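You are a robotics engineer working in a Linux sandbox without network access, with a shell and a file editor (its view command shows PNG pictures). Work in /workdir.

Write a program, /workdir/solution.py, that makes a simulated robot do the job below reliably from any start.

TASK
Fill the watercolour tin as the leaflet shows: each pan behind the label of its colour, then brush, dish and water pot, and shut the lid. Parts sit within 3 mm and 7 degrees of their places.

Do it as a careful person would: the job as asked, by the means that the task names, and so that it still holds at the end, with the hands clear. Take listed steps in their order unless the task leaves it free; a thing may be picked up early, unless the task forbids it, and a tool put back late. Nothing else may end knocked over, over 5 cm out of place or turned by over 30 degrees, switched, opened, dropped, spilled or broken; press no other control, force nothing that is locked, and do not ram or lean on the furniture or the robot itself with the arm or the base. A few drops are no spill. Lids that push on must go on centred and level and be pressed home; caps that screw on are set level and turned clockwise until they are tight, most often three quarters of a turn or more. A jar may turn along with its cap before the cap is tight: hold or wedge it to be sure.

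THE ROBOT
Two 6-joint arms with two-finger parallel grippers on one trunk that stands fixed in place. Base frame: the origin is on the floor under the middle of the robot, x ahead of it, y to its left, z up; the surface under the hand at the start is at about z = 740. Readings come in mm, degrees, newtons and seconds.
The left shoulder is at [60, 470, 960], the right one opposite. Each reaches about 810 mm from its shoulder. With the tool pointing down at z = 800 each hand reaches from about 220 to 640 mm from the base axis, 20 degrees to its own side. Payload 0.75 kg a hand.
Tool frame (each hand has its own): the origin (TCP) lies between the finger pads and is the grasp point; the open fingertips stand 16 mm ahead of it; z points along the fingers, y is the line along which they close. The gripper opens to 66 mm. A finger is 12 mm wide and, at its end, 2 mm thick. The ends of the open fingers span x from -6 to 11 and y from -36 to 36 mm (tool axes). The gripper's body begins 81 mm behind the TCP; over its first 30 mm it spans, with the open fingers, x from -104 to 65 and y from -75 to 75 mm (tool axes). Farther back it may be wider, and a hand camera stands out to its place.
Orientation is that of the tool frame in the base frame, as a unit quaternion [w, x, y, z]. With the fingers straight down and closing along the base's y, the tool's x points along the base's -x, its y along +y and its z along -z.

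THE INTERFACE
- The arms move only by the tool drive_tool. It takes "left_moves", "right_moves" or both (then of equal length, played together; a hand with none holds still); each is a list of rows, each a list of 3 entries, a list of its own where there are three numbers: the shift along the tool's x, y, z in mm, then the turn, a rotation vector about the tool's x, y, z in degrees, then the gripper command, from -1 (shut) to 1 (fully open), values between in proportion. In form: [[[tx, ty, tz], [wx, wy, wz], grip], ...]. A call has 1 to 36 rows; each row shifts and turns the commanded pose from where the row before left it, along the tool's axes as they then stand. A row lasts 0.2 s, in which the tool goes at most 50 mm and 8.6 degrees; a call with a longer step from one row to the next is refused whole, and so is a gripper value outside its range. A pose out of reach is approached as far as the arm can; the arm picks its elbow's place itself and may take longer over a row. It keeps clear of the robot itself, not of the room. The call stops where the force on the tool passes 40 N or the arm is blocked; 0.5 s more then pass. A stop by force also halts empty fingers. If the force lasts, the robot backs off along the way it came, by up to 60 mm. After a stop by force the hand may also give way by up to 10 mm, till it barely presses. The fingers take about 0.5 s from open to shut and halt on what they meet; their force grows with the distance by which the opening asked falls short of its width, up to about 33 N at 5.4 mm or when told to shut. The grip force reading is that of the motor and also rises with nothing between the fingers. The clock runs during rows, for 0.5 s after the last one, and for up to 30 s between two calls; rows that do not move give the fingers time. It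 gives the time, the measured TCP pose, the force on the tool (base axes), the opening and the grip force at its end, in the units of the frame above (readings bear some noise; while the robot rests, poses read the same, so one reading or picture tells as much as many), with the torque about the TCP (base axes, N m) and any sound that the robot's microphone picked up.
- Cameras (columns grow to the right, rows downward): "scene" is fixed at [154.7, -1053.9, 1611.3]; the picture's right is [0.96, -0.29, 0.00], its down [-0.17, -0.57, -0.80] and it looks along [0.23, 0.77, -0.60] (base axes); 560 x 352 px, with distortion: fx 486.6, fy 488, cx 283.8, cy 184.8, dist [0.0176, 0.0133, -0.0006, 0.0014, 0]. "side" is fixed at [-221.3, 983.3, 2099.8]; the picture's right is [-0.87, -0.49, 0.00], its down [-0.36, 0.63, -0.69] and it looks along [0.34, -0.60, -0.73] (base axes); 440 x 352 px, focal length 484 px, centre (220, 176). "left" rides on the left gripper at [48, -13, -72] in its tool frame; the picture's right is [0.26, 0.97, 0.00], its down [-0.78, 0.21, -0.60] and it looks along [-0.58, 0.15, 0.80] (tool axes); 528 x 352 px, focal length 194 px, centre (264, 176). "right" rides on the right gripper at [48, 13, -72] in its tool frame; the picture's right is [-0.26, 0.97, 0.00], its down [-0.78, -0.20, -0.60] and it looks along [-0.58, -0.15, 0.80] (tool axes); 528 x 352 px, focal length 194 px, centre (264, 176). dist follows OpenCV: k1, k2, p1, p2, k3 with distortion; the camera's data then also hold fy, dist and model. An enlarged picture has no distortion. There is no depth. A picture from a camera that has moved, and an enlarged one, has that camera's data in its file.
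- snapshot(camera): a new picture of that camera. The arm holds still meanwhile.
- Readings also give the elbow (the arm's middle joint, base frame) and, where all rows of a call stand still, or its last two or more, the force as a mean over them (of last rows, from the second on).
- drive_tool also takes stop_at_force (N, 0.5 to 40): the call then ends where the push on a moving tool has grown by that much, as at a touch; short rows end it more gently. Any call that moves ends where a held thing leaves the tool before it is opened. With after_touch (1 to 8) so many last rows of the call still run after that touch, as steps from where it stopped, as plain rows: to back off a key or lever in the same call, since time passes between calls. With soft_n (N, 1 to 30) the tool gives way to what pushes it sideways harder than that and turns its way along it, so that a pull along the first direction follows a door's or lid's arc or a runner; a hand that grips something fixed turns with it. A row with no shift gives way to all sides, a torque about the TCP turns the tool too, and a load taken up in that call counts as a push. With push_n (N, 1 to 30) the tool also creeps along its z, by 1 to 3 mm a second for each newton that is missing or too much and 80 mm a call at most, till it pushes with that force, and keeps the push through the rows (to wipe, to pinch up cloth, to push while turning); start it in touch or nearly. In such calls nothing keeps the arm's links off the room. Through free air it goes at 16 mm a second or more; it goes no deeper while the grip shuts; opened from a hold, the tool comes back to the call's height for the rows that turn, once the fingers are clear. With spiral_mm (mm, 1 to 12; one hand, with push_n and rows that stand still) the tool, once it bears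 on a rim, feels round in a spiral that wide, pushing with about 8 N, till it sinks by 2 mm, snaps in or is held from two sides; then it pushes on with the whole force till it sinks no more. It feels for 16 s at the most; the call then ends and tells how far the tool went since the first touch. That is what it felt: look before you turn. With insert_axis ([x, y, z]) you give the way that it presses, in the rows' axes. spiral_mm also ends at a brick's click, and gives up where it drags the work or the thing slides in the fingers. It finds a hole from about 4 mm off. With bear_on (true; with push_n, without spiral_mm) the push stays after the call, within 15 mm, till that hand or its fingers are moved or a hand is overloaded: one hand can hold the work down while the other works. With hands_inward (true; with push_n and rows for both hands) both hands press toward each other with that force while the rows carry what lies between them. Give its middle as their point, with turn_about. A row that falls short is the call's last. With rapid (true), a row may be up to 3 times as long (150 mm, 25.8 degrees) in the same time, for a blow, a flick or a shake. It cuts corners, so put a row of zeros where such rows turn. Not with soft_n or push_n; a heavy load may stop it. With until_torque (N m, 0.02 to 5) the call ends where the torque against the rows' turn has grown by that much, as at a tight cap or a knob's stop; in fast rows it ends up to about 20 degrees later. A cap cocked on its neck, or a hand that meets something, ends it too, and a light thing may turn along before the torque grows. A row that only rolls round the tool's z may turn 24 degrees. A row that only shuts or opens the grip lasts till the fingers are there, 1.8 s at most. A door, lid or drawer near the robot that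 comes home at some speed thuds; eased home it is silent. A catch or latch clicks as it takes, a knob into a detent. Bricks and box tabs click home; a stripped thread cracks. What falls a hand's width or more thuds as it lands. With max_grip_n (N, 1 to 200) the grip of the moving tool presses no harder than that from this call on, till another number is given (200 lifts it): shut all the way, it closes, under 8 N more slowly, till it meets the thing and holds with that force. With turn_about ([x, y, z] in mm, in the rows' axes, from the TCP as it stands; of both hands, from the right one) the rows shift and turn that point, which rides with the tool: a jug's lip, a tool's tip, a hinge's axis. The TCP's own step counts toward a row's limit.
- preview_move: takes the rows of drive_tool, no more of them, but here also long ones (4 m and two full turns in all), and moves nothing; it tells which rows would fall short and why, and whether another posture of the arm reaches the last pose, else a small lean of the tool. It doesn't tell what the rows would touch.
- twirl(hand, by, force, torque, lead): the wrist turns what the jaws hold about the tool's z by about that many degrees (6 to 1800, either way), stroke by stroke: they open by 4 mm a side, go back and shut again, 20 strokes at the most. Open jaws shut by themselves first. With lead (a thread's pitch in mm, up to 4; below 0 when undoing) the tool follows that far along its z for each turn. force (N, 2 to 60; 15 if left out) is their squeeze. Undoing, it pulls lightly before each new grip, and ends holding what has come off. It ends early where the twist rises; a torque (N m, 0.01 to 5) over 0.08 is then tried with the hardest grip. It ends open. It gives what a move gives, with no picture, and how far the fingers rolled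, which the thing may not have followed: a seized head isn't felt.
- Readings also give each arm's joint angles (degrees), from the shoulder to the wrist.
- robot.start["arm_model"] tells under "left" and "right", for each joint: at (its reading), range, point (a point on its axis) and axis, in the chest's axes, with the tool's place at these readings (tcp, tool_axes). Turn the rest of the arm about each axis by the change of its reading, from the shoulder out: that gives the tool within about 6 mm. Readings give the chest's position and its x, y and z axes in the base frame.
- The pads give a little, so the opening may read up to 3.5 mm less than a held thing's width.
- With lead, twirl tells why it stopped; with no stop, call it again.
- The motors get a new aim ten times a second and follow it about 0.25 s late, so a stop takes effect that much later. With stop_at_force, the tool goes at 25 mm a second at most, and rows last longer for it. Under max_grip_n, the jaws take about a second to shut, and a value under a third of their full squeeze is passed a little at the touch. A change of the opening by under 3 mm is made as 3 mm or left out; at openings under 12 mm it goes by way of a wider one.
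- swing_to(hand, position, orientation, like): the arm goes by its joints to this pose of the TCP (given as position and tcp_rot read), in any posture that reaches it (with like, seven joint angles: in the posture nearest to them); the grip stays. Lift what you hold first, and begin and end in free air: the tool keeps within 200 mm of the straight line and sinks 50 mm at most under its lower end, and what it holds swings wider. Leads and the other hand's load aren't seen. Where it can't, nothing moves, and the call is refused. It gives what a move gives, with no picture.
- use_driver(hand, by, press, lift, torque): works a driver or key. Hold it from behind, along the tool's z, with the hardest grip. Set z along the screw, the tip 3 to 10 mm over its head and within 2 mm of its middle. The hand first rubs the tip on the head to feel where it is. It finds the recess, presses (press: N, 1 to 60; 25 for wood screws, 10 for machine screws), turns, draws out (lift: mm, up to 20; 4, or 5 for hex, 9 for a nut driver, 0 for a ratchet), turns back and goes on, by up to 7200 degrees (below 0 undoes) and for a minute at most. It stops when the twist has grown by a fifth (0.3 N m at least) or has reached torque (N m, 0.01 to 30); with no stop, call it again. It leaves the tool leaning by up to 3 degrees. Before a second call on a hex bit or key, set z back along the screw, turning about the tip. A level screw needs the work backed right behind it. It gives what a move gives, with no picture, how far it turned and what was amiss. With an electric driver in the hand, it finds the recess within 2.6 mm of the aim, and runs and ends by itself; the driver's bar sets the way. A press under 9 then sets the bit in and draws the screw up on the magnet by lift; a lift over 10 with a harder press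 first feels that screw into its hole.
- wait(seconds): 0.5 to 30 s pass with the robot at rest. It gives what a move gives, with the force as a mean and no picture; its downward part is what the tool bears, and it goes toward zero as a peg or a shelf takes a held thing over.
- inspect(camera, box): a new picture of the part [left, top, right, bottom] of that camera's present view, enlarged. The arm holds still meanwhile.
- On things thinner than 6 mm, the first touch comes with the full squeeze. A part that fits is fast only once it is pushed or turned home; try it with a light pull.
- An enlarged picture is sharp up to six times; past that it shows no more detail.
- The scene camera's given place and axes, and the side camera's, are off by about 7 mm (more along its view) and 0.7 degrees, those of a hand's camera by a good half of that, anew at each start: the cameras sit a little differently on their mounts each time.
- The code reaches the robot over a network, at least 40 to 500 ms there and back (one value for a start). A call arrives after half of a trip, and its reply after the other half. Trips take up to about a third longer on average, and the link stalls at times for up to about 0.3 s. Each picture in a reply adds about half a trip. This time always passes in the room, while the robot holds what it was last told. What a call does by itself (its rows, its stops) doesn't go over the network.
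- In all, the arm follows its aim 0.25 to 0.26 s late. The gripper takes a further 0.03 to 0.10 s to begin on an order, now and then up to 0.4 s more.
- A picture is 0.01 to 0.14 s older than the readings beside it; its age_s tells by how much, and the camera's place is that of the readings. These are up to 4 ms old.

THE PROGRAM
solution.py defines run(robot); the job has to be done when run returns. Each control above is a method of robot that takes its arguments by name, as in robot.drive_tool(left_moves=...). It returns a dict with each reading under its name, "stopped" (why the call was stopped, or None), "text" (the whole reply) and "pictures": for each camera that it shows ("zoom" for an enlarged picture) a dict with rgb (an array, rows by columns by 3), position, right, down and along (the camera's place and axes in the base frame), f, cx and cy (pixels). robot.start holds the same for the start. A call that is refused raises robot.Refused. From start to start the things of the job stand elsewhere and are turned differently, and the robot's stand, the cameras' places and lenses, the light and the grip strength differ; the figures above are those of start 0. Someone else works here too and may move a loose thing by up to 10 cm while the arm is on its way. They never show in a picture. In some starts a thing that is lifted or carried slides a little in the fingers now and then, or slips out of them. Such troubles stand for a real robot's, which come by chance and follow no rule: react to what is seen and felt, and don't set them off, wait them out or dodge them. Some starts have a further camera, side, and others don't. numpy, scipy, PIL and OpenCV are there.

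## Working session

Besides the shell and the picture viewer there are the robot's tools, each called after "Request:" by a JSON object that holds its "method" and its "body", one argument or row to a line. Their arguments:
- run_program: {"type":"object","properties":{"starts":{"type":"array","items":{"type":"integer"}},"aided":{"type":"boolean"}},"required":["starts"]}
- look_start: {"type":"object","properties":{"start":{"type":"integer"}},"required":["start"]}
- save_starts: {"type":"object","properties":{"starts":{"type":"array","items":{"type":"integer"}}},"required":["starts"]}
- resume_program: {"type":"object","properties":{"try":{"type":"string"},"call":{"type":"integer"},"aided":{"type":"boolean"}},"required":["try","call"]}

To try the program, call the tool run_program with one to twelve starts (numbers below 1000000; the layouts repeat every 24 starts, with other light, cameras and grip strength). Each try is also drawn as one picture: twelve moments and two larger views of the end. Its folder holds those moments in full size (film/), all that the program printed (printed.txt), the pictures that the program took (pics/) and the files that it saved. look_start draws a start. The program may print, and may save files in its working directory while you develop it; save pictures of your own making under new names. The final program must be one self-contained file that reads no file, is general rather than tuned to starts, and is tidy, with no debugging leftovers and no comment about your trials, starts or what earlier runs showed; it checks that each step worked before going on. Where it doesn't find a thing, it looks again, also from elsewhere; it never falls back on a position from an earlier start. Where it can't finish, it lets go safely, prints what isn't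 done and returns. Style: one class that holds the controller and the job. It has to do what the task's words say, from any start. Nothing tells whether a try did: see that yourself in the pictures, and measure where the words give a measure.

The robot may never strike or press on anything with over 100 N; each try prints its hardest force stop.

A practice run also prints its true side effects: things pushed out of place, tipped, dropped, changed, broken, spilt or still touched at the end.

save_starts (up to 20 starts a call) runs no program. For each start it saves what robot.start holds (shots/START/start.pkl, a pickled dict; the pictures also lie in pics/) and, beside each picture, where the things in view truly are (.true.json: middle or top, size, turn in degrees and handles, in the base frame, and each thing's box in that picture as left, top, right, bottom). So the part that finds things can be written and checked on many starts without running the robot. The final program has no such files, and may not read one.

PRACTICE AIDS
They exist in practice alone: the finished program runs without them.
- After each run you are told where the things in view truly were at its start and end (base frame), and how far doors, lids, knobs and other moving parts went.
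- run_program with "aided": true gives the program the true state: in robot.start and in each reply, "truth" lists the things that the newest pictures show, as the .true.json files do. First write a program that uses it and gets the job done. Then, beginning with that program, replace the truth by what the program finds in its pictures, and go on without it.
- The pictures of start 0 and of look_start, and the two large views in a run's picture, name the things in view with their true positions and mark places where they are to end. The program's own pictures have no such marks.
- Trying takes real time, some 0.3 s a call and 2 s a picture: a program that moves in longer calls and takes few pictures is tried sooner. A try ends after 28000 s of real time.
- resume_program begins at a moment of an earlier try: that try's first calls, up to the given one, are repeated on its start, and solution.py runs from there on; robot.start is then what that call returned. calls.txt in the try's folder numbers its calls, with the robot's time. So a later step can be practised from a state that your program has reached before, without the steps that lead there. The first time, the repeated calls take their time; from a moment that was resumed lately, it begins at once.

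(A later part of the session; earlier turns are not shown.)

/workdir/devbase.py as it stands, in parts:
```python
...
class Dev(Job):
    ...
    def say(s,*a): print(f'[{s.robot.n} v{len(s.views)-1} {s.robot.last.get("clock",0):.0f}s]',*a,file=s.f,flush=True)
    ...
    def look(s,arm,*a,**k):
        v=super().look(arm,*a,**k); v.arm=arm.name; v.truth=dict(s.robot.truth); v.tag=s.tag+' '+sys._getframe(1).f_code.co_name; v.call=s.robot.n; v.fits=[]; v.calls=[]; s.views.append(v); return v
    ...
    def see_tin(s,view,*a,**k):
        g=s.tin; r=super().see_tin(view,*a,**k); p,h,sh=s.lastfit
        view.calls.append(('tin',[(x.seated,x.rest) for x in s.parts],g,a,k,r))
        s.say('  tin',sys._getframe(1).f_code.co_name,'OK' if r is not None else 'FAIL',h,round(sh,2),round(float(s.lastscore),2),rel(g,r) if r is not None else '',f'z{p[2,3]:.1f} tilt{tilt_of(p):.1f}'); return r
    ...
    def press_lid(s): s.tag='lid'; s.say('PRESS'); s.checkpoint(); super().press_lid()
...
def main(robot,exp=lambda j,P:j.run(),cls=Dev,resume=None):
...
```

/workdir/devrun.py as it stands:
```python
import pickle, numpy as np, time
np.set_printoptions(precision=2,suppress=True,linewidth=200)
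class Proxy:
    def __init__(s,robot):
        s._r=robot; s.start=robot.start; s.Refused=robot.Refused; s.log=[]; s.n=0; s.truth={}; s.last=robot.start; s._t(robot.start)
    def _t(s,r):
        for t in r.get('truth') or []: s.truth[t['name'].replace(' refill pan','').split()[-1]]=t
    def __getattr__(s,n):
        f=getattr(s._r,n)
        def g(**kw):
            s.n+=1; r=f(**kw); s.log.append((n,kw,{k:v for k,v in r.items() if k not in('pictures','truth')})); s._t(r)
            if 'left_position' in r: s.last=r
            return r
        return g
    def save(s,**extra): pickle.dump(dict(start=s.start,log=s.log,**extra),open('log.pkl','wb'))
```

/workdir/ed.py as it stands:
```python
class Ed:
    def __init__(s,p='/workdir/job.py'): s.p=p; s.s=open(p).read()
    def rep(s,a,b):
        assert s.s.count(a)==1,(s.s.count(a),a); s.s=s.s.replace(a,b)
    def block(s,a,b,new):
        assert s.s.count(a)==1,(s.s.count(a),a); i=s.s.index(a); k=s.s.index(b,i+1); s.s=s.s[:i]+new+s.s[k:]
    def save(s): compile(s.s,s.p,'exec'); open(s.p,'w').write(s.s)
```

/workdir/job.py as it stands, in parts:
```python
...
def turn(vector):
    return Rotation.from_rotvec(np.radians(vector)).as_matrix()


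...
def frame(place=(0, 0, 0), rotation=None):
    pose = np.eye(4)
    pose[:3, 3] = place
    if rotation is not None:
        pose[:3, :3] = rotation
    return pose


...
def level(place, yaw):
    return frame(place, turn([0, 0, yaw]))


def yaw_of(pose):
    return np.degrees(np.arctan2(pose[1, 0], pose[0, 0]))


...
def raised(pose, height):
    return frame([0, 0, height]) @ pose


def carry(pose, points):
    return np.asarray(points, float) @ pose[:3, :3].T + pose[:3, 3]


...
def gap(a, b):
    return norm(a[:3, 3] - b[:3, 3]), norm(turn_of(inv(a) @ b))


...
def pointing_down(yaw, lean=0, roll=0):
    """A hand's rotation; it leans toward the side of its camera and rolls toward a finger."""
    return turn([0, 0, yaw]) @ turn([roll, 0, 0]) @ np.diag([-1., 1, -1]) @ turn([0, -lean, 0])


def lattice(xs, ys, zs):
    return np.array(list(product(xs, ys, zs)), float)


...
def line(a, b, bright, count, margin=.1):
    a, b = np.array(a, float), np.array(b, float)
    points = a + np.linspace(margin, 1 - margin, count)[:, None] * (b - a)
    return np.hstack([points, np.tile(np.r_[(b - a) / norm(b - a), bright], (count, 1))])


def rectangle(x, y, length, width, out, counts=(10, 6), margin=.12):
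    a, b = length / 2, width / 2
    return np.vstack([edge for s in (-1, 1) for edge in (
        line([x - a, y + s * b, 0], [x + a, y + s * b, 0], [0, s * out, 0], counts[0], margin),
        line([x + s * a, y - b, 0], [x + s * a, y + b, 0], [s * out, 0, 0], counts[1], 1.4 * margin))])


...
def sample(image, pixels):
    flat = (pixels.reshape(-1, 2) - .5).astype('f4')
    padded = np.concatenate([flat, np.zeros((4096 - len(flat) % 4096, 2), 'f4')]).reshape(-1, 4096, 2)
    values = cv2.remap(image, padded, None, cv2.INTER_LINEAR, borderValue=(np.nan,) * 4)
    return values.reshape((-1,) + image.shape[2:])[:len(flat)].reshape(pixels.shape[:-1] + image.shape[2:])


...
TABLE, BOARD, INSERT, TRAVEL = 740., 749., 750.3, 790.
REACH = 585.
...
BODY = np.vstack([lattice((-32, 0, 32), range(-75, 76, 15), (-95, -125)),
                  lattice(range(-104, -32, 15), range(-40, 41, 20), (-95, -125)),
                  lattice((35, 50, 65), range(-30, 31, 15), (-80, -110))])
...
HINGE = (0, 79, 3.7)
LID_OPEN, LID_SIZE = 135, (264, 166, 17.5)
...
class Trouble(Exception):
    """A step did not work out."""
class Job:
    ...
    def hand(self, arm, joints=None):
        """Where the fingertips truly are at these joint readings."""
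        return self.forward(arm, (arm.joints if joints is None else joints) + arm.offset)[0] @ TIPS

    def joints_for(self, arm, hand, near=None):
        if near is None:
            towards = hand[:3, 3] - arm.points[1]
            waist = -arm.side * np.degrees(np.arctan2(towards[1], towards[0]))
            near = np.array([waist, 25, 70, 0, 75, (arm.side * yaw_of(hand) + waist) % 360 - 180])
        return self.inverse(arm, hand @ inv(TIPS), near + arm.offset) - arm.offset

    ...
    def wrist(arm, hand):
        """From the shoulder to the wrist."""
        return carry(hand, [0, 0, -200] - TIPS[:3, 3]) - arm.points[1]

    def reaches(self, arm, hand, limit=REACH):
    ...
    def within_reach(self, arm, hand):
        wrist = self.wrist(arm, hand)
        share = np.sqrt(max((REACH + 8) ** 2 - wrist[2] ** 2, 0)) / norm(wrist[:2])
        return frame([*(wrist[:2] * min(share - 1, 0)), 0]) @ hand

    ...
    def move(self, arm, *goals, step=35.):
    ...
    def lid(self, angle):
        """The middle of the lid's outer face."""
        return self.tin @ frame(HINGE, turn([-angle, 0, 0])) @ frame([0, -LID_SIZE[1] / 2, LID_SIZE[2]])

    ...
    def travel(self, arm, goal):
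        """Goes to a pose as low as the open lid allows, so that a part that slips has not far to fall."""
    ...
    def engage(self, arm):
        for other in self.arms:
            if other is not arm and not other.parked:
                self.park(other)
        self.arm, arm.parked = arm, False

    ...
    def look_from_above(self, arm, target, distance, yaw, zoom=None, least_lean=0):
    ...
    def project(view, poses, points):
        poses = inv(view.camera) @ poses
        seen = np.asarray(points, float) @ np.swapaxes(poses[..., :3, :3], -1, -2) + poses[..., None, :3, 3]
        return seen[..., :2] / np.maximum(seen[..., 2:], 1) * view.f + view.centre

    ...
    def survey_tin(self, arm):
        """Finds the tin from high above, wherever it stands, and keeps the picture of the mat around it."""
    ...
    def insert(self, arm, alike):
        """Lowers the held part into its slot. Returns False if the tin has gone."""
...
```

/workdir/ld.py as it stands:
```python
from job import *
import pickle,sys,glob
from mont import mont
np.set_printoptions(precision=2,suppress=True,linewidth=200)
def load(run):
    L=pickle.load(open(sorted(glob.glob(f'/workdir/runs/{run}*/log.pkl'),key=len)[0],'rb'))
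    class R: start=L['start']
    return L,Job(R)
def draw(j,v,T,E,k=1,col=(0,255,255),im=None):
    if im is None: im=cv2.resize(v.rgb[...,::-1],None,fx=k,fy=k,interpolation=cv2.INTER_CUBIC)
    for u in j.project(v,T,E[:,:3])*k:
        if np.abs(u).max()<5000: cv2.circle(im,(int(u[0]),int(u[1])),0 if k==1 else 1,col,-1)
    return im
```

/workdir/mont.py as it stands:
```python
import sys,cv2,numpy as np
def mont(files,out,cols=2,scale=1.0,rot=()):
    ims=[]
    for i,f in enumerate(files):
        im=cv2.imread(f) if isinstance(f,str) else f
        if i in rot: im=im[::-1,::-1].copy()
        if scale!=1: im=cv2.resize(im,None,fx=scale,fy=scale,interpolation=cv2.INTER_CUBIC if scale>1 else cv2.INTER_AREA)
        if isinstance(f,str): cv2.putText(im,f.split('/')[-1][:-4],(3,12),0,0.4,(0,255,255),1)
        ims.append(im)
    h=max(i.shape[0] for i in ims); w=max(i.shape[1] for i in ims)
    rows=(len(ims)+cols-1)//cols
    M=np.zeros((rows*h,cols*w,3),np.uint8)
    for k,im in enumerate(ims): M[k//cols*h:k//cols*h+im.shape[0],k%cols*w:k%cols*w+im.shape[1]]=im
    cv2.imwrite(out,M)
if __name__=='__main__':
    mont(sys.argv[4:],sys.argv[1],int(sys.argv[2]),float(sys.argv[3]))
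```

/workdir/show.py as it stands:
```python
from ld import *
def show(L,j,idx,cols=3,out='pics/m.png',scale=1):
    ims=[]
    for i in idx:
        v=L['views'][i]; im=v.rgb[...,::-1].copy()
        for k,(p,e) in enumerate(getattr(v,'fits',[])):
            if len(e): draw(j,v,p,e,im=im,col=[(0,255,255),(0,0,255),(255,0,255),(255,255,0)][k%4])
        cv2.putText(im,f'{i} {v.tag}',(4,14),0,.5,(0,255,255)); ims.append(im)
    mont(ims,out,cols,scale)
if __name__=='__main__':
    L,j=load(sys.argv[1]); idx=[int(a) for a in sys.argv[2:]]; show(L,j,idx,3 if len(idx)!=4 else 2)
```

```bash
cd /workdir && cat > /tmp/v.py <<'EOF'
import sys,json; sys.path.insert(0,'/workdir')
from ld import *
L,j=load('028_start9'); j.arms=L['arms']
def fork(arm, angle, radius, lean, roll, yaw=82, x=112, behind=0):
    place = np.add(HINGE, [-x * arm.side, behind, 0]) + turn([-angle, 0, 0]) @ [0, -radius, 0]
    return j.tin @ frame(place, pointing_down(90 - yaw * arm.side, lean, arm.side * roll*max(70 - angle, 0)/30))
j.tin=level([413,-61,INSERT],-93)
for arm in j.arms:
  for lean in (35,48,60):
    print(arm.name,lean,[ (roll,j.joints_for(arm,fork(arm,40,105,lean,roll)).round()[3:].tolist()) for roll in (0,10,20,30)])
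tins=[]
for s in range(20):
    t=[x for x in json.load(open(f'shots/{s}/pics/000_scene.true.json'))['things'] if x['name']=='watercolour tin'][0]; tins.append((*t['centre'][:2],t['yaw']))
tins+=[(560,-20,-90),(540,-160,-114),(540,80,-72),(350,0,-90),(360,-100,-110),(360,60,-70),(580,-60,-100)]
for t in tins:
    j.tin=level([*t[:2],INSERT],t[2]); ok=[]
    for arm in j.arms:
      for radius,lean in ((105,35),(105,48),(105,60),(80,48),(80,60),(80,72)):
        for roll in (30,20,10,0):
            if all(j.reaches(arm,fork(arm,a,radius,lean,roll,behind=15*(a==135))) for a in (135,90,60,40)): ok.append(f'{arm.name[0]}{radius}/{lean}/{roll}'); break
    print(t,' '.join(ok))
EOF
python /tmp/v.py
```

```text
left 35 [(0, [44.0, 37.0, -76.0]), (10, [43.0, 25.0, -79.0]), (20, [44.0, 13.0, -84.0]), (30, [13.0, 0.0, -56.0])]
left 48 [(0, [77.0, 36.0, -109.0]), (10, [89.0, 28.0, -127.0]), (20, [112.0, 23.0, -155.0]), (30, [142.0, 23.0, -190.0])]
left 60 [(0, [100.0, 44.0, -134.0]), (10, [111.0, 41.0, -151.0]), (20, [123.0, 40.0, -170.0]), (30, [137.0, 41.0, -190.0])]
right 35 [(0, [59.0, 30.0, -94.0]), (10, [68.0, 19.0, -107.0]), (20, [101.0, 9.0, -142.0]), (30, [-9.0, -14.0, -34.0])]
right 48 [(0, [89.0, 36.0, -127.0]), (10, [104.0, 30.0, -147.0]), (20, [125.0, 28.0, -172.0]), (30, [148.0, 31.0, -198.0])]
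right 60 [(0, [106.0, 48.0, -146.0]), (10, [116.0, 46.0, -163.0]), (20, [127.0, 46.0, -180.0]), (30, [138.0, 48.0, -197.0])]
(475.0, 2.0, -72.0) l105/35/30 l105/48/30 l105/60/30 l80/48/30 l80/60/0 l80/72/0
(413.0, -17.0, -86.0) l105/35/30 l105/48/30 l105/60/10 l80/48/10 l80/60/10 l80/72/0 r105/35/30 r105/48/20 r105/60/10 r80/48/20 r80/60/10 r80/72/10
(435.0, 37.0, -86.0) l105/35/30 l105/48/10 l105/60/10 l80/48/10 l80/60/10 l80/72/0
(425.0, -3.0, -100.0) r105/35/30 r105/48/30 r105/60/0 r80/48/30 r80/60/0 r80/72/0
(435.0, -159.0, -88.0) r105/35/20 r105/48/20 r105/60/10 r80/48/20 r80/60/10 r80/72/10
(496.0, -10.0, -85.0) 
(485.0, 0.0, -105.0) r105/35/30 r105/48/30 r105/60/10 r80/48/30 r80/60/10 r80/72/0
(480.0, -5.0, -95.0) r105/48/20 r105/60/10 r80/48/20 r80/60/10
(446.0, -154.0, -84.0) r105/35/20 r105/48/20 r105/60/10 r80/48/20 r80/60/10
(416.0, -57.0, -94.0) l80/48/20 r105/35/30 r105/48/10 r105/60/10 r80/48/10 r80/60/10 r80/72/0
(507.0, -8.0, -86.0) 
(412.0, -51.0, -83.0) l105/35/30 l105/48/30 l105/60/0 l80/48/30 l80/60/0 l80/72/0 r105/35/20 r105/48/20 r105/60/10 r80/48/20 r80/60/10 r80/72/10
(460.0, 55.0, -114.0) r105/35/30 r105/48/30 r105/60/30 r80/48/30 r80/60/30
(465.0, -99.0, -113.0) r105/35/30 r105/48/20 r105/60/0 r80/48/30 r80/60/0
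(480.0, -5.0, -79.0) l105/35/30 l105/48/30 l105/60/10 l80/48/30 l80/60/10 l80/72/0
(403.0, 54.0, -110.0) r105/35/30 r105/48/30 r105/60/30 r80/48/30 r80/60/30
(489.0, 6.0, -74.0) l105/35/30 l105/48/30 l105/60/0 l80/48/30 l80/60/10 l80/72/0
(460.0, -65.0, -83.0) l105/48/30 l105/60/10 l80/48/30 l80/60/10 l80/72/0
(448.0, 57.0, -91.0) l105/35/20 l105/48/20 l105/60/10 l80/48/20 l80/60/10 l80/72/10 r80/60/10
(463.0, -5.0, -85.0) l105/35/30 l105/48/20 l105/60/10 l80/48/20 l80/60/10 l80/72/10
(560, -20, -90) 
(540, -160, -114) r105/35/30 r105/48/10 r105/60/10 r80/48/10 r80/60/10 r80/72/0
(540, 80, -72) l105/35/30 l105/48/10 l105/60/10 l80/48/10 l80/60/10 l80/72/0
(350, 0, -90) l105/35/30 l105/48/30 l105/60/0 l80/48/10 l80/60/0 l80/72/0 r105/35/30 r105/48/30 r105/60/0 r80/48/10 r80/60/0 r80/72/0
(360, -100, -110) 
(360, 60, -70) l105/35/10
(580, -60, -100) 
```

```bash
cd /workdir && cat > forksim.py <<'EOF'
import sys,json; sys.path.insert(0,'/workdir')
from ld import *
L,j=load('028_start9'); j.arms=L['arms']
def fork(arm, angle, radius, lean, yaw, roll, x, behind=0):
    place = np.add(HINGE, [-x * arm.side, behind, 0]) + turn([-angle, 0, 0]) @ [0, -radius, 0]
    return j.tin @ frame(place, pointing_down(90 - (90-yaw) * arm.side, lean, arm.side * roll*max(70 - angle, 0)/30))
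zs=np.arange(0,46,2.5); P=[]
for z in zs:
    out=np.interp(z,[0,7,14,25,45],[2,5,8,13,23]); b=np.interp(z,[0,7,14,25,45],[-5,-7,-10,-15,-24]); f=np.interp(z,[0,7,14,25,45],[5,6,8,10,14])
    P+=[[x,33+y,-z] for x in np.linspace(b,f,5) for y in (0,out)]
P=np.vstack([P,lattice(np.linspace(-45,6,6),np.linspace(43,91,5),(-50,-70)),lattice((6,),(51,70,89),(-40,))])
def sd(points,pose,size):
    b=np.abs(carry(inv(pose), points) + [0, 0, size[2] / 2]) - np.array(size) / 2
    return (norm(b.clip(0), axis=1) + b.max(1).clip(None, 0))
def sim(radius,lean,yaw,roll,x,behind,end=40):
    arm=j.arms[0]; j.tin=level([0,0,INSERT],0); th=135.
    def sets(h):
        a,b=carry(h,P),carry(h,P*[1,-1,1])
        return (a,b) if a[0,1]>b[0,1] else (b,a)
    h=fork(arm,135,radius,lean,yaw,roll,x,behind); rear,front=sets(h)
    back=[h@frame([0,0,-d]) for d in (0,10,20,40)]
    entry=min(min(sd(q,j.lid(135),LID_SIZE).min() for q in (*sets(g),carry(g,BODY))) for g in back)
    room=99; low=999; eng=99; cz=[]
    for a in np.arange(135,end-1,-5):
        h=fork(arm,a,radius,lean,yaw,roll,x); rear,front=sets(h)
        while th>0 and sd(rear,j.lid(th),LID_SIZE).min()<0: th-=.5
        k=sd(rear,j.lid(th),LID_SIZE).argmin(); cz.append(P[k,2])
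        room=min(room,sd(np.vstack([front,carry(h,BODY)]),j.lid(th),LID_SIZE).min()); low=min(low,np.vstack([rear,front,carry(h,BODY)])[:,2].min()-750)
        eng=min(eng,rear[:10,0].max()+132)
    return entry,room,low,eng,th,min(cz)
if __name__=='__main__':
  for radius,lean,yaw in product((105,80,60),(35,48,60,72),(8,20,32)):
    best=[]
    for x,behind in product((112,106,100,94),(5,10,15,20,25)):
        r=sim(radius,lean,yaw,10,x,behind,40); best.append((min(r[0],r[1],r[3]-8),x,behind,np.round(r)))
    print(radius,lean,yaw,max(best,key=lambda b:b[0])[1:])
  print(sim(105,48,8,30,112,15))
EOF
time python forksim.py
```

```text
105 35 8 (112, 25, array([  1.,   3.,  63.,  19.,  44., -45.]))
105 35 20 (112, 25, array([ -0.,  -0.,  63.,  13.,  42., -45.]))
105 35 32 (112, 5, array([ -3.,  -3.,  63.,   6.,  42., -30.]))
105 48 8 (112, 25, array([  1.,   4.,  62.,  19.,  43., -42.]))
105 48 20 (112, 25, array([  0.,   2.,  62.,  12.,  42., -28.]))
105 48 32 (106, 25, array([ -1.,  -1.,  62.,  11.,  40., -30.]))
105 60 8 (112, 25, array([  2.,   8.,  50.,  18.,  43., -28.]))
105 60 20 (112, 20, array([  2.,   8.,  50.,  11.,  42., -18.]))
105 60 32 (106, 25, array([ -0.,   3.,  50.,  11.,  40., -20.]))
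105 72 8 (112, 20, array([  4.,  14.,  30.,  17.,  42., -20.]))
105 72 20 (112, 15, array([  3.,  12.,  30.,  10.,  42., -12.]))
105 72 32 (106, 20, array([  2.,   7.,  30.,  10.,  39., -15.]))
80 35 8 (112, 5, array([ -8.,   2.,  47.,  19.,  45., -70.]))
80 35 20 (112, 25, array([ -5.,  -4.,  47.,  13.,  44., -45.]))
80 35 32 (112, 5, array([ -3.,  -6.,  47.,   6.,  42., -50.]))
80 48 8 (112, 25, array([ -3.,   2.,  46.,  19.,  44., -50.]))
80 48 20 (112, 20, array([ -1.,  -2.,  46.,  12.,  43., -28.]))
80 48 32 (106, 10, array([ -5.,  -6.,  46.,  11.,  40., -30.]))
80 60 8 (112, 25, array([  2.,   6.,  34.,  18.,  44., -28.]))
80 60 20 (112, 20, array([  2.,   3.,  34.,  11.,  43., -18.]))
80 60 32 (112, 5, array([-0., -5., 34.,  5., 40., -8.]))
80 72 8 (112, 20, array([  4.,  11.,  14.,  17.,  44., -20.]))
80 72 20 (112, 15, array([  3.,   6.,  14.,  10.,  42., -12.]))
80 72 32 (106, 15, array([  1.,  -1.,  14.,  10.,  39., -15.]))
60 35 8 (112, 5, array([ -8.,  -3.,  34.,  19.,  48., -70.]))
60 35 20 (112, 5, array([ -8.,  -9.,  34.,  13.,  45., -70.]))
60 35 32 (112, 5, array([ -3.,  -8.,  34.,   6.,  44., -50.]))
60 48 8 (112, 25, array([ -3.,   1.,  33.,  19.,  47., -50.]))
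60 48 20 (112, 10, array([ -4.,  -4.,  33.,  12.,  44., -28.]))
60 48 32 (106, 5, array([ -6.,  -7.,  33.,  11.,  41., -30.]))
60 60 8 (112, 25, array([  2.,  10.,  21.,  18.,  47., -28.]))
60 60 20 (112, 20, array([  2.,   4.,  21.,  11.,  44., -18.]))
60 60 32 (112, 5, array([-0., -4., 21.,  5., 41., -8.]))
60 72 8 (112, 20, array([  4.,  14.,   1.,  17.,  46., -20.]))
60 72 20 (112, 15, array([  3.,   8.,   1.,  10.,  43., -12.]))
60 72 32 (106, 10, array([ -1.,  -2.,   1.,  10.,  38., -12.]))
(np.float64(-5.854417519375758), np.float64(6.78605086192772), np.float64(46.31056937401854), np.float64(18.720381034792155), 47.0, np.float64(-42.5))
real	0m10.927s
user	0m10.970s
sys	0m0.069s
```

```bash
cd /workdir && cat > /tmp/v.py <<'EOF'
from forksim import *
a=j.arms[0]; print(a.points.round(), a.zero)
for q3 in (2,15,25,35,45):
    print(q3,norm(j.wrist(a,j.hand(a,np.array([30,50,q3,0,60,0.])))).round())
def ok(arm,h,lim,m):
    if not 280<norm(j.wrist(arm,h))<lim: return False
    try: q=j.joints_for(arm,h)
    except Trouble: return False
    return (q>arm.limits[:,0]+m).all() and (q<arm.limits[:,1]-m).all() and q[4]>15
R=[(105,60,8),(80,60,8),(105,48,8),(80,72,8),(80,60,20),(80,72,20),(60,60,8),(60,60,20),(60,60,28)]
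for yaw in (-70,-80,-90,-100,-115):
  print('yaw',yaw)
  for x in (350,400,450,500,530,560):
    row=[]
    for y in (-220,-160,-100,-50,0,50,110):
        j.tin=level([x,y,INSERT],yaw); s='  --'
        for (k,(r,l,w)),arm in product(enumerate(R),j.arms):
            if all(ok(arm,fork(arm,a,r,l,w,0,112,22*(a==135)),595,4) for a in (135,90,45)): s=f'  {arm.name[0]}{k}'; break
        row.append(s)
    print(x,''.join(row))
EOF
PYTHONPATH=. python /tmp/v.py
```

```text
Traceback (most recent call last):
  File "/tmp/v.py", line 1, in <module>
    from forksim import *
  File "/workdir/forksim.py", line 2, in <module>
    from ld import *
  File "/workdir/ld.py", line 1, in <module>
    from job import *
  File "/workdir/job.py", line 10, in <module>
    import cv2
ModuleNotFoundError: No module named 'cv2'
```

```bash
cd /workdir && cp /tmp/v.py forkreach.py && python forkreach.py
```

```text
[[  60.  470.  912.]
 [  60.  470.  960.]
 [ 168.  368. 1227.]
 [ 313.  233. 1199.]
 [ 385.  165. 1186.]
 [ 384.  166. 1081.]] [43.15 17.86 80.14 -0.01 82.74 43.11]
2 604.0
15 605.0
25 601.0
35 593.0
45 580.0
yaw -70
350   r0  r0  r0  r0  r0  r4  r8
400   r0  r1  r4  l1  l0  l1  --
450   l2  l1  l0  l0  l0  l0  l0
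500   --  l0  l0  l0  l0  l0  l0
530   --  --  l0  l0  l0  l0  l0
560   --  --  l6  l0  l0  l0  l0
yaw -80
350   l0  l0  l0  l0  l0  r0  r0
400   l0  l0  l0  l0  l0  l0  l1
450   r1  l0  l0  l0  l0  l0  l0
500   r7  r7  l4  l0  l0  l0  l0
530   r8  --  l7  l4  l1  l0  l0
560   --  --  --  l8  l4  l4  l4
yaw -90
350   l1  l0  l0  l0  l0  l0  r0
400   r0  r0  l0  l0  l0  l0  l0
450   r0  r0  r0  r0  l0  l0  l0
500   r1  r1  r1  r4  l4  l4  l1
530   r4  r4  r4  r7  l8  l7  l4
560   r8  r8  r8  --  --  --  l8
yaw -100
350   --  l4  l0  l0  l0  l0  l0
400   r1  r1  r0  r0  l0  l0  l0
450   r0  r0  r0  r0  r0  r0  r0
500   r0  r0  r0  r0  r0  r0  r4
530   r0  r0  r0  r0  r1  r4  --
560   r4  r1  r4  r4  r4  r8  --
yaw -115
350   --  --  --  l7  l4  l1  l0
400   --  --  --  r2  l8  l7  l4
450   r6  r6  r1  r0  r0  r6  --
500   r0  r0  r0  r0  r0  r0  r1
530   r0  r0  r0  r0  r0  r0  r0
560   r0  r0  r0  r0  r0  r0  r1
```

```bash
cd /workdir && cat > forkreach.py <<'EOF'
from forksim import *
for r,l,w in product((105,80,60),(40,48,60),(-20,-8,8,20,28)):
    x=112-max(w-8,0)*.4
    e=[(round(sim(r,l,w,0,x,b,45)[0]),b) for b in (10,15,20,25,30)]
    if r!=60 or l==60: print(r,l,w,e,np.round(sim(r,l,w,0,x,20,45))[1:])
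def ok(arm,h,lim,m):
    if not 250<norm(j.wrist(arm,h))<lim: return False
    try: q=j.joints_for(arm,h)
    except Trouble: return False
    return (q>arm.limits[:,0]+m).all() and (q<arm.limits[:,1]-m).all() and q[4]>12
R=[(105,60,8),(80,60,8),(105,48,8),(105,60,-10),(105,48,-10),(80,60,20),(60,60,20),(60,60,28),(105,40,-20)]
for yaw in (-70,-90,-115):
  print('yaw',yaw)
  for x in (350,400,450,500,530,560):
    row=[]
    for y in (-220,-160,-100,-50,0,50,110):
        j.tin=level([x,y,INSERT],yaw); s='  --'
        for (k,(r,l,w)),arm in product(enumerate(R),j.arms):
            if all(ok(arm,fork(arm,a,r,l,w,0,112,22*(a==135)),595,4) for a in (135,90,45)): s=f'  {arm.name[0]}{k}'; break
        row.append(s)
    print(x,''.join(row))
EOF
python forkreach.py
```

```text
105 40 -20 [(-8, 10), (-5, 15), (-1, 20), (1, 25), (-2, 30)] [ -2.  75.  36.  47. -45.]
105 40 -8 [(-8, 10), (-5, 15), (-1, 20), (3, 25), (-1, 30)] [ -4.  75.  29.  48. -45.]
105 40 8 [(-8, 10), (-6, 15), (-3, 20), (0, 25), (0, 30)] [ -3.  75.  19.  47. -45.]
105 40 20 [(-8, 10), (-8, 15), (-5, 20), (-2, 25), (-1, 30)] [ -5.  75.  17.  46. -45.]
105 40 28 [(-8, 10), (-8, 15), (-6, 20), (-4, 25), (-2, 30)] [ -8.  75.  16.  44. -45.]
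105 48 -20 [(-8, 10), (-4, 15), (-1, 20), (1, 25), (-3, 30)] [  1.  75.  35.  46. -45.]
105 48 -8 [(-8, 10), (-4, 15), (-1, 20), (2, 25), (-1, 30)] [ -1.  75.  28.  47. -45.]
105 48 8 [(-7, 10), (-6, 15), (-3, 20), (1, 25), (0, 30)] [ -3.  75.  19.  46. -42.]
105 48 20 [(-7, 10), (-5, 15), (-4, 20), (-2, 25), (-1, 30)] [ -3.  75.  17.  46. -40.]
105 48 28 [(-7, 10), (-6, 15), (-5, 20), (-4, 25), (-2, 30)] [ -5.  75.  15.  44. -40.]
105 60 -20 [(-5, 10), (-2, 15), (2, 20), (1, 25), (-3, 30)] [  5.  62.  34.  46. -45.]
105 60 -8 [(-7, 10), (-3, 15), (0, 20), (2, 25), (-1, 30)] [  5.  62.  27.  47. -42.]
105 60 8 [(-3, 10), (-1, 15), (0, 20), (2, 25), (-1, 30)] [  1.  62.  18.  46. -28.]
105 60 20 [(-4, 10), (-2, 15), (-1, 20), (1, 25), (-2, 30)] [ -1.  62.  16.  46. -25.]
105 60 28 [(-4, 10), (-3, 15), (-1, 20), (0, 25), (-3, 30)] [ -3.  62.  15.  44. -25.]
80 40 -20 [(-9, 10), (-9, 15), (-8, 20), (-9, 25), (-5, 30)] [ -7.  57.  36.  48. -50.]
80 40 -8 [(-9, 10), (-8, 15), (-9, 20), (-9, 25), (-6, 30)] [ -7.  57.  29.  48. -70.]
80 40 8 [(-8, 10), (-8, 15), (-8, 20), (-7, 25), (-6, 30)] [ -8.  57.  19.  48. -45.]
80 40 20 [(-8, 10), (-8, 15), (-7, 20), (-6, 25), (-6, 30)] [ -8.  57.  17.  46. -45.]
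80 40 28 [(-8, 10), (-8, 15), (-7, 20), (-6, 25), (-6, 30)] [ -8.  57.  16.  44. -45.]
80 48 -20 [(-9, 10), (-9, 15), (-8, 20), (-8, 25), (-4, 30)] [  1.  57.  35.  48. -50.]
80 48 -8 [(-9, 10), (-8, 15), (-8, 20), (-7, 25), (-5, 30)] [ -7.  57.  28.  48. -50.]
80 48 8 [(-7, 10), (-6, 15), (-5, 20), (-3, 25), (-1, 30)] [ -7.  57.  19.  48. -50.]
80 48 20 [(-7, 10), (-5, 15), (-4, 20), (-3, 25), (-2, 30)] [ -7.  57.  17.  46. -50.]
80 48 28 [(-7, 10), (-6, 15), (-5, 20), (-4, 25), (-3, 30)] [ -9.  57.  15.  44. -50.]
80 60 -20 [(-8, 10), (-7, 15), (-6, 20), (-2, 25), (-3, 30)] [  6.  44.  34.  47. -50.]
80 60 -8 [(-7, 10), (-5, 15), (-3, 20), (-1, 25), (-1, 30)] [  5.  44.  27.  48. -50.]
80 60 8 [(-3, 10), (-1, 15), (0, 20), (2, 25), (-1, 30)] [ -5.  44.  18.  47. -28.]
80 60 20 [(-4, 10), (-2, 15), (-1, 20), (1, 25), (-2, 30)] [ -7.  44.  16.  46. -25.]
80 60 28 [(-4, 10), (-3, 15), (-1, 20), (0, 25), (-3, 30)] [ -8.  44.  15.  44. -25.]
60 60 -20 [(-8, 10), (-7, 15), (-8, 20), (-6, 25), (-6, 30)] [  7.  30.  34.  48. -50.]
60 60 -8 [(-7, 10), (-6, 15), (-6, 20), (-5, 25), (-5, 30)] [  7.  30.  27.  50. -50.]
60 60 8 [(-3, 10), (-1, 15), (0, 20), (2, 25), (-1, 30)] [ -5.  30.  18.  48. -28.]
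60 60 20 [(-4, 10), (-2, 15), (-1, 20), (1, 25), (-2, 30)] [ -8.  30.  16.  46. -25.]
60 60 28 [(-4, 10), (-3, 15), (-1, 20), (0, 25), (-3, 30)] [ -8.  30.  15.  42. -25.]
yaw -70
350   r0  r0  r0  r0  r0  l2  r7
400   r0  r1  l3  l1  l0  l0  l1
450   l2  l1  l0  l0  l0  l0  l0
500   --  l0  l0  l0  l0  l0  l0
530   --  --  l0  l0  l0  l0  l0
560   --  --  l5  l0  l0  l0  l0
yaw -90
350   r0  l0  l0  l0  l0  l0  l0
400   r0  r0  l0  l0  l0  l0  l0
450   r0  r0  r0  r0  l0  l0  l0
500   r1  r1  r1  r5  l5  l5  l1
530   r5  r5  r5  r6  l7  l6  l5
560   r7  r7  r7  --  --  --  l7
yaw -115
350   --  --  r8  r4  r3  l1  l0
400   r3  r3  r2  r1  r3  r3  r3
450   r1  r0  r0  r0  r0  r3  r3
500   r0  r0  r0  r0  r0  r0  r1
530   r0  r0  r0  r0  r0  r0  r0
560   r0  r0  r0  r0  r0  r0  r0
```

```bash
cd /workdir && cat > /tmp/e.py <<'EOF'
from ed import Ed
e=Ed()
e.block('    def reaches(self','    def within_reach','''    def reaches(self, arm, hand, limit=REACH, margin=10):
        if not 260 < norm(self.wrist(arm, hand)) < limit:
            return False
        try:
            joints = self.joints_for(arm, hand)
        except Trouble:
            return False
        return joints[4] > 12 and (np.abs(joints - arm.limits.T) > margin).all() and (
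            joints == joints.clip(*arm.limits.T)).all()

''')
e.rep('''        return joints[4] > 12 and (np.abs(joints - arm.limits.T) > margin).all() and (
            joints == joints.clip(*arm.limits.T)).all()
''','''        return joints[4] > 12 and min((joints - arm.limits[:, 0]).min(), (arm.limits[:, 1] - joints).min()) > margin
''')
e.rep('''RIM = rectangle(''','''FORKS = ((105, 60, 8), (80, 60, 8), (105, 48, 8), (105, 60, -10), (105, 48, -10), (80, 60, 20), (60, 60, 20),
         (60, 60, 28), (105, 40, -20))
RIM = rectangle(''')
e.block('    def fork(self','    def on_lid','''    def fork(self, arm, style, angle, behind=0, away=0):
        """A hand that comes in from its own side and has the lid's edge between its open fingers."""
        radius, lean, yaw = style
        place = np.add(HINGE, [(max(yaw - 8, 0) * .4 - 112) * arm.side, behind, 0]) + turn([-angle, 0, 0])[:, 1] * -radius
        return self.tin @ frame(place, pointing_down(90 - (90 - yaw) * arm.side, lean)) @ frame([0, 0, -away])

    def raise_lid(self):
        """Swings the lid over its hinge, to where it can be pushed down from above."""
        self.survey_tin(self.arm)
        for style, arm in product(FORKS, self.arms):
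            if all(self.reaches(arm, self.fork(arm, style, *pose), REACH + 10, 4)
                   for pose in ((LID_OPEN, 23, 70), (LID_OPEN, 23), (95,), (58,), (58, 8, 60))):
                break
        else:
            raise Trouble('no hand reaches it')
        self.engage(arm)
        arm.grip = 1.
        self.travel(arm, self.fork(arm, style, LID_OPEN, 23, 70))
        tin = self.see_tin(self.look(arm), .6, 3, 9, 1.2)
        if tin is None or gap(tin, self.tin)[0] > 15:
            raise Trouble('the tin has moved')
        self.tin = tin
        self.move(arm, self.fork(arm, style, LID_OPEN, 23), step=10)
        self.move(arm, *[self.fork(arm, style, angle) for angle in range(LID_OPEN - 2, 57, -5)])
        self.move(arm, self.fork(arm, style, 58, 8), self.fork(arm, style, 58, 8, 60), step=8)
        self.lid_angle = 62
        self.move(arm, self.within_reach(arm, raised(self.hand(arm), 70)))

''')
e.rep("top=BOARD + 13, seat=7.5,","top=BOARD + 13, seat=7,")
e.rep("top=BOARD + 17, seat=12.7,","top=BOARD + 17, seat=12.2,")
e.save()
EOF
python /tmp/e.py; cat > solution.py <<'EOF'
import sys; sys.path.insert(0,'/workdir')
from devbase import *
def exp(j,P):
    j.raise_lid()
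    for yaw in (-90,-45): j.look_from_above(j.arm,j.lid(62)[:3,3],260,yaw*j.arm.side,1.3); j.say(P.truth['lid'],P.truth['tin'])
    j.press_lid()
    for yaw,d in ((-90,250),(-45,300),(0,300),(-90,160)): j.look_from_above(j.arm,j.lid(0)[:3,3],d,yaw*j.arm.side,1.5); j.say(P.truth['lid'],P.truth['tin'])
def run(robot): main(robot,exp,resume=('028_start9',495))
EOF
```

```text
(no output)
```

Request:
{"method": "resume_program", "body": {
  "try": "028_start9",
  "call": 495,
  "aided": true
}}

```text
start 9: the program ran to its end; ended at 914 s after 33 calls; force stops 0; side effects: none; picture: runs/029_start9/film.png
truly, at the start (base frame, mm): watercolour tin middle [416.0, -57.0, 747.0], turned -94.0 degrees; teal refill pan middle [371.0, 243.0, 756.0], turned -80.0 degrees; red refill pan middle [387.0, 160.0, 756.0], turned -80.0 degrees; white refill pan middle [432.0, 254.0, 756.0], turned -80.0 degrees; yellow refill pan middle [443.0, 187.0, 756.0], turned 122.0 degrees; brown refill pan middle [493.0, 265.0, 756.0], turned -80.0 degrees; pink refill pan middle [509.0, 183.0, 756.0], turned -80.0 degrees; blue refill pan middle [554.0, 276.0, 756.0], turned -80.0 degrees; orange refill pan middle [569.0, 194.0, 756.0], turned -80.0 degrees; green refill pan middle [379.0, -289.0, 756.0], turned -86.0 degrees; purple refill pan middle [385.0, -373.0, 756.0], turned -86.0 degrees; travel brush middle [567.0, -313.0, 760.0], turned 5.0 degrees; small blue dish middle [461.0, -263.0, 756.0], turned -57.0 degrees; little water pot middle [485.0, -367.0, 758.0], turned 144.0 degrees; pan board middle [470.0, 218.0, 744.0], turned -80.0 degrees; watercolour tin lid middle [561.0, -66.0, 802.0], turned to 135.0 degrees (shut 0.0, open 135.0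)
truly, at the end (base frame, mm): watercolour tin middle [418.0, -60.0, 747.0], turned -93.0 degrees; teal refill pan middle [419.0, -9.0, 751.0], turned -93.0 degrees; red refill pan middle [372.0, -58.0, 751.0], turned -93.0 degrees; white refill pan middle [411.0, -161.0, 751.0], turned -93.0 degrees; yellow refill pan middle [378.0, 44.0, 751.0], turned 87.0 degrees; brown refill pan middle [413.0, -111.0, 751.0], turned -93.0 degrees; pink refill pan middle [369.0, -107.0, 751.0], turned -93.0 degrees; blue refill pan middle [422.0, 42.0, 751.0], turned -93.0 degrees; orange refill pan middle [374.0, -7.0, 751.0], turned -93.0 degrees; green refill pan middle [417.0, -60.0, 751.0], turned -93.0 degrees; purple refill pan middle [366.0, -159.0, 751.0], turned -94.0 degrees; travel brush middle [473.0, -2.0, 753.0], turned -3.0 degrees; small blue dish middle [467.0, -105.0, 751.0], turned -93.0 degrees; little water pot middle [465.0, -161.0, 753.0], turned 141.0 degrees; watercolour tin lid middle [417.0, -60.0, 766.0], turned to -0.0 degrees (shut 0.0, open 135.0); folded yellow t-shirt middle [431.0, 511.0, 792.0], turned -90.0 degrees
truly, parts that move: watercolour tin lid turns from 0 (shut) to 135 (open) degrees: 135 at the start, -0 to 135 on the way, -0 at the end
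not seated: [] shut False real 25s cpu 2s
```

```bash
cd /workdir && cut -c1-200 runs/029_start9/trace.txt; python show.py 029_start9 1 2 3 4 5 6 7; python - <<'EOF'
import pickle
L=pickle.load(open('/workdir/runs/029_start9/log.pkl','rb'))
for n,k,r in L['log']:
    extra={a:b for a,b in r.items() if not any(s in a for s in ('left','right','chest','text','clock')) and b}
    if extra: print(n,extra)
print(L['log'][-12][2]['text'])
EOF
```

```text
[495 v-1 840s] RAISE
[497 v0 844s]   tin survey_tin OK 429 0.91 0.27 [ 1.8  0.7 -1.1] [-0.  0.  0.] z749.0 tilt0.2
[500 v1 854s]   tin raise_lid OK 150 0.79 0.15 [-3.2 13.4  1.4] [ 0.1 -0.   0.3] z750.4 tilt0.0
[506 v2 870s] {'name': 'watercolour tin lid', 'centre': [477.0, -63.0, 833.0], 'handles': [[438.0, -61.0, 906.0]], 'moves': 'turns', 'axis': [0.06, 1.0, 0.0], 'pivot': [498.0, -64.0, 754.0], 'now': 66
[508 v3 874s] {'name': 'watercolour tin lid', 'centre': [477.0, -63.0, 833.0], 'handles': [[438.0, -61.0, 906.0]], 'moves': 'turns', 'axis': [0.06, 1.0, 0.0], 'pivot': [498.0, -64.0, 754.0], 'now': 66
[508 v3 874s] PRESS
[512 v3 890s]   ease press_lid z777.5 [ 0.9  0.4 -0.6] [-0.8, -1.3, 1.3] 
[513 v3 891s]   ease press_lid z774.5 [ 1.1  0.5 -0.4] [2.1, 2.1, 3.1] 
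[514 v3 892s]   ease press_lid z771.5 [ 0.6  0.2 -0.5] [0.7, -0.1, 2.9] 
[515 v3 893s]   ease press_lid z768.5 [0.8 0.3 1.5] [-3.5, -5.2, 7.0] 
[516 v3 894s]   ease press_lid z765.5 [1.1 0.6 4.5] [-2.6, -3.7, 10.1] 
[517 v3 895s]   ease press_lid z762.5 [1.7 1.8 7.4] [-2.6, -3.9, 12.8] 
[518 v3 896s]   ease press_lid z759.5 [ 2.4  2.8 10.2] [-4.5, -5.7, 16.4] 
[519 v3 898s]   ease press_lid z756.5 [ 2.5  2.9 13.2] [-8.8, -10.6, 20.0] 
[522 v4 902s] {'name': 'watercolour tin lid', 'centre': [417.0, -60.0, 766.0], 'handles': [[335.0, -55.0, 760.0]], 'moves': 'turns', 'axis': [0.06, 1.0, 0.0], 'pivot': [498.0, -64.0, 754.0], 'now': -0
[524 v5 906s] {'name': 'watercolour tin lid', 'centre': [417.0, -60.0, 766.0], 'handles': [[335.0, -55.0, 760.0]], 'moves': 'turns', 'axis': [0.06, 1.0, 0.0], 'pivot': [498.0, -64.0, 754.0], 'now': -0
[526 v6 909s] {'name': 'watercolour tin lid', 'centre': [417.0, -60.0, 766.0], 'handles': [[335.0, -55.0, 760.0]], 'moves': 'turns', 'axis': [0.06, 1.0, 0.0], 'pivot': [498.0, -64.0, 754.0], 'now': -0
[528 v7 914s] {'name': 'watercolour tin lid', 'centre': [417.0, -60.0, 766.0], 'handles': [[335.0, -55.0, 760.0]], 'moves': 'turns', 'axis': [0.06, 1.0, 0.0], 'pivot': [498.0, -64.0, 754.0], 'now': -0
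clock: 895.3
left_position: [324.9, 447.8, 977.8]
left_tcp_rot: [-0.01, -0.01, 1.0, -0.004]
left_contact_force: [0.2, 0.3, -0.7]
left_ft_torque: [0.0, 0.02, 0.01]
left_opening: 65.7
left_grasp_force: 0.1
left_joint angles: [4.4, -14.4, 0.0, 121.5, 0.6, 74.1, 5.2]
left_elbow: [43.1, 471.1, 1264.9]
right_position: [377.2, -62.7, 788.8]
right_tcp_rot: [0.083, -0.516, 0.85, 0.071]
right_contact_force: [-2.6, -3.9, 12.8]
right_ft_torque: [-0.27, 0.21, 0.08]
right_opening: 0.0
right_grasp_force: 20.3
right_joint angles: [50.3, 38.1, 0.0, 87.6, 6.7, 42.8, -16.7]
right_elbow: [207.9, -290.9, 1158.9]
right joints allow a turn about the tool's z of: [190.0, -160.0]
chest position: [-0.4, -0.2, 960.0]
chest axes: [[1.0, 0.0, 0.0002], [0.0, 1.0, 0.0001], [-0.0002, -0.0001, 1.0]]
```

View /workdir/pics/m.png

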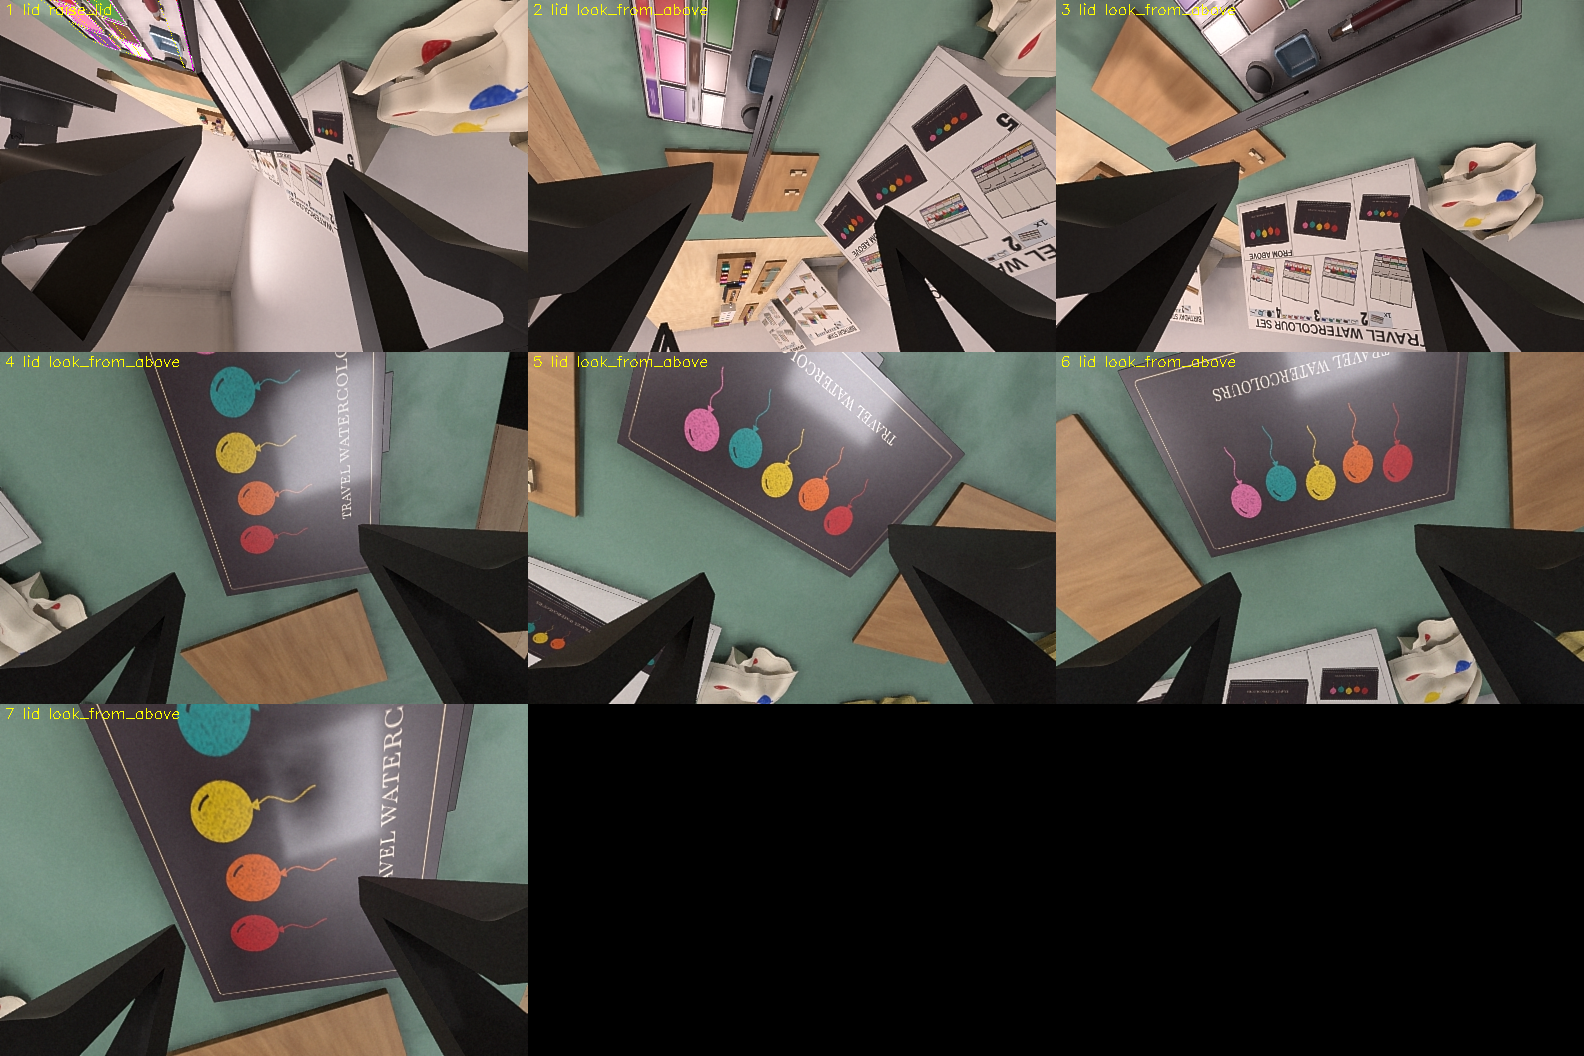

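```bash
cd /workdir && cat > /tmp/v.py <<'EOF'
import sys; sys.path.insert(0,'/workdir')
from ld import *
L,j=load('029_start9'); V=L['views']
print([l for n,k,r in L['log'] for l in r['text'].split('\n') if 'click' in l or 'thud' in l or 'sound' in l or 'heard' in l])
tin=[c for c in V[0].calls if c[0]=='tin'][0][5]; j.tin=level([*tin[:2,3],INSERT],yaw_of(tin)); ims=[]
xs=np.arange(-150,150,.4); ys=np.arange(100,-100,-.4)
G=np.stack([*np.meshgrid(xs,ys),np.zeros((len(ys),len(xs)))],-1)
for i in (4,5,6,7):
    v=V[i]; im=np.nan_to_num(sample(v.rgb.astype('f4'),j.project(v,j.lid(0),G.reshape(-1,3)).reshape(len(ys),len(xs),2)))[...,::-1].astype('u1').copy()
    for x in range(-140,141,20): cv2.line(im,(int((x+150)/.4),0),(int((x+150)/.4),8),(0,255,255)); cv2.putText(im,str(x),(int((x+150)/.4)-12,20),0,.35,(0,255,255))
    for y in range(-80,81,20): cv2.line(im,(0,int((100-y)/.4)),(8,int((100-y)/.4)),(0,255,255)); cv2.putText(im,str(y),(10,int((100-y)/.4)+4),0,.35,(0,255,255))
    ims.append(im)
mont(ims,'pics/m.png',2,1)
EOF
python /tmp/v.py
```

```text
[]
```

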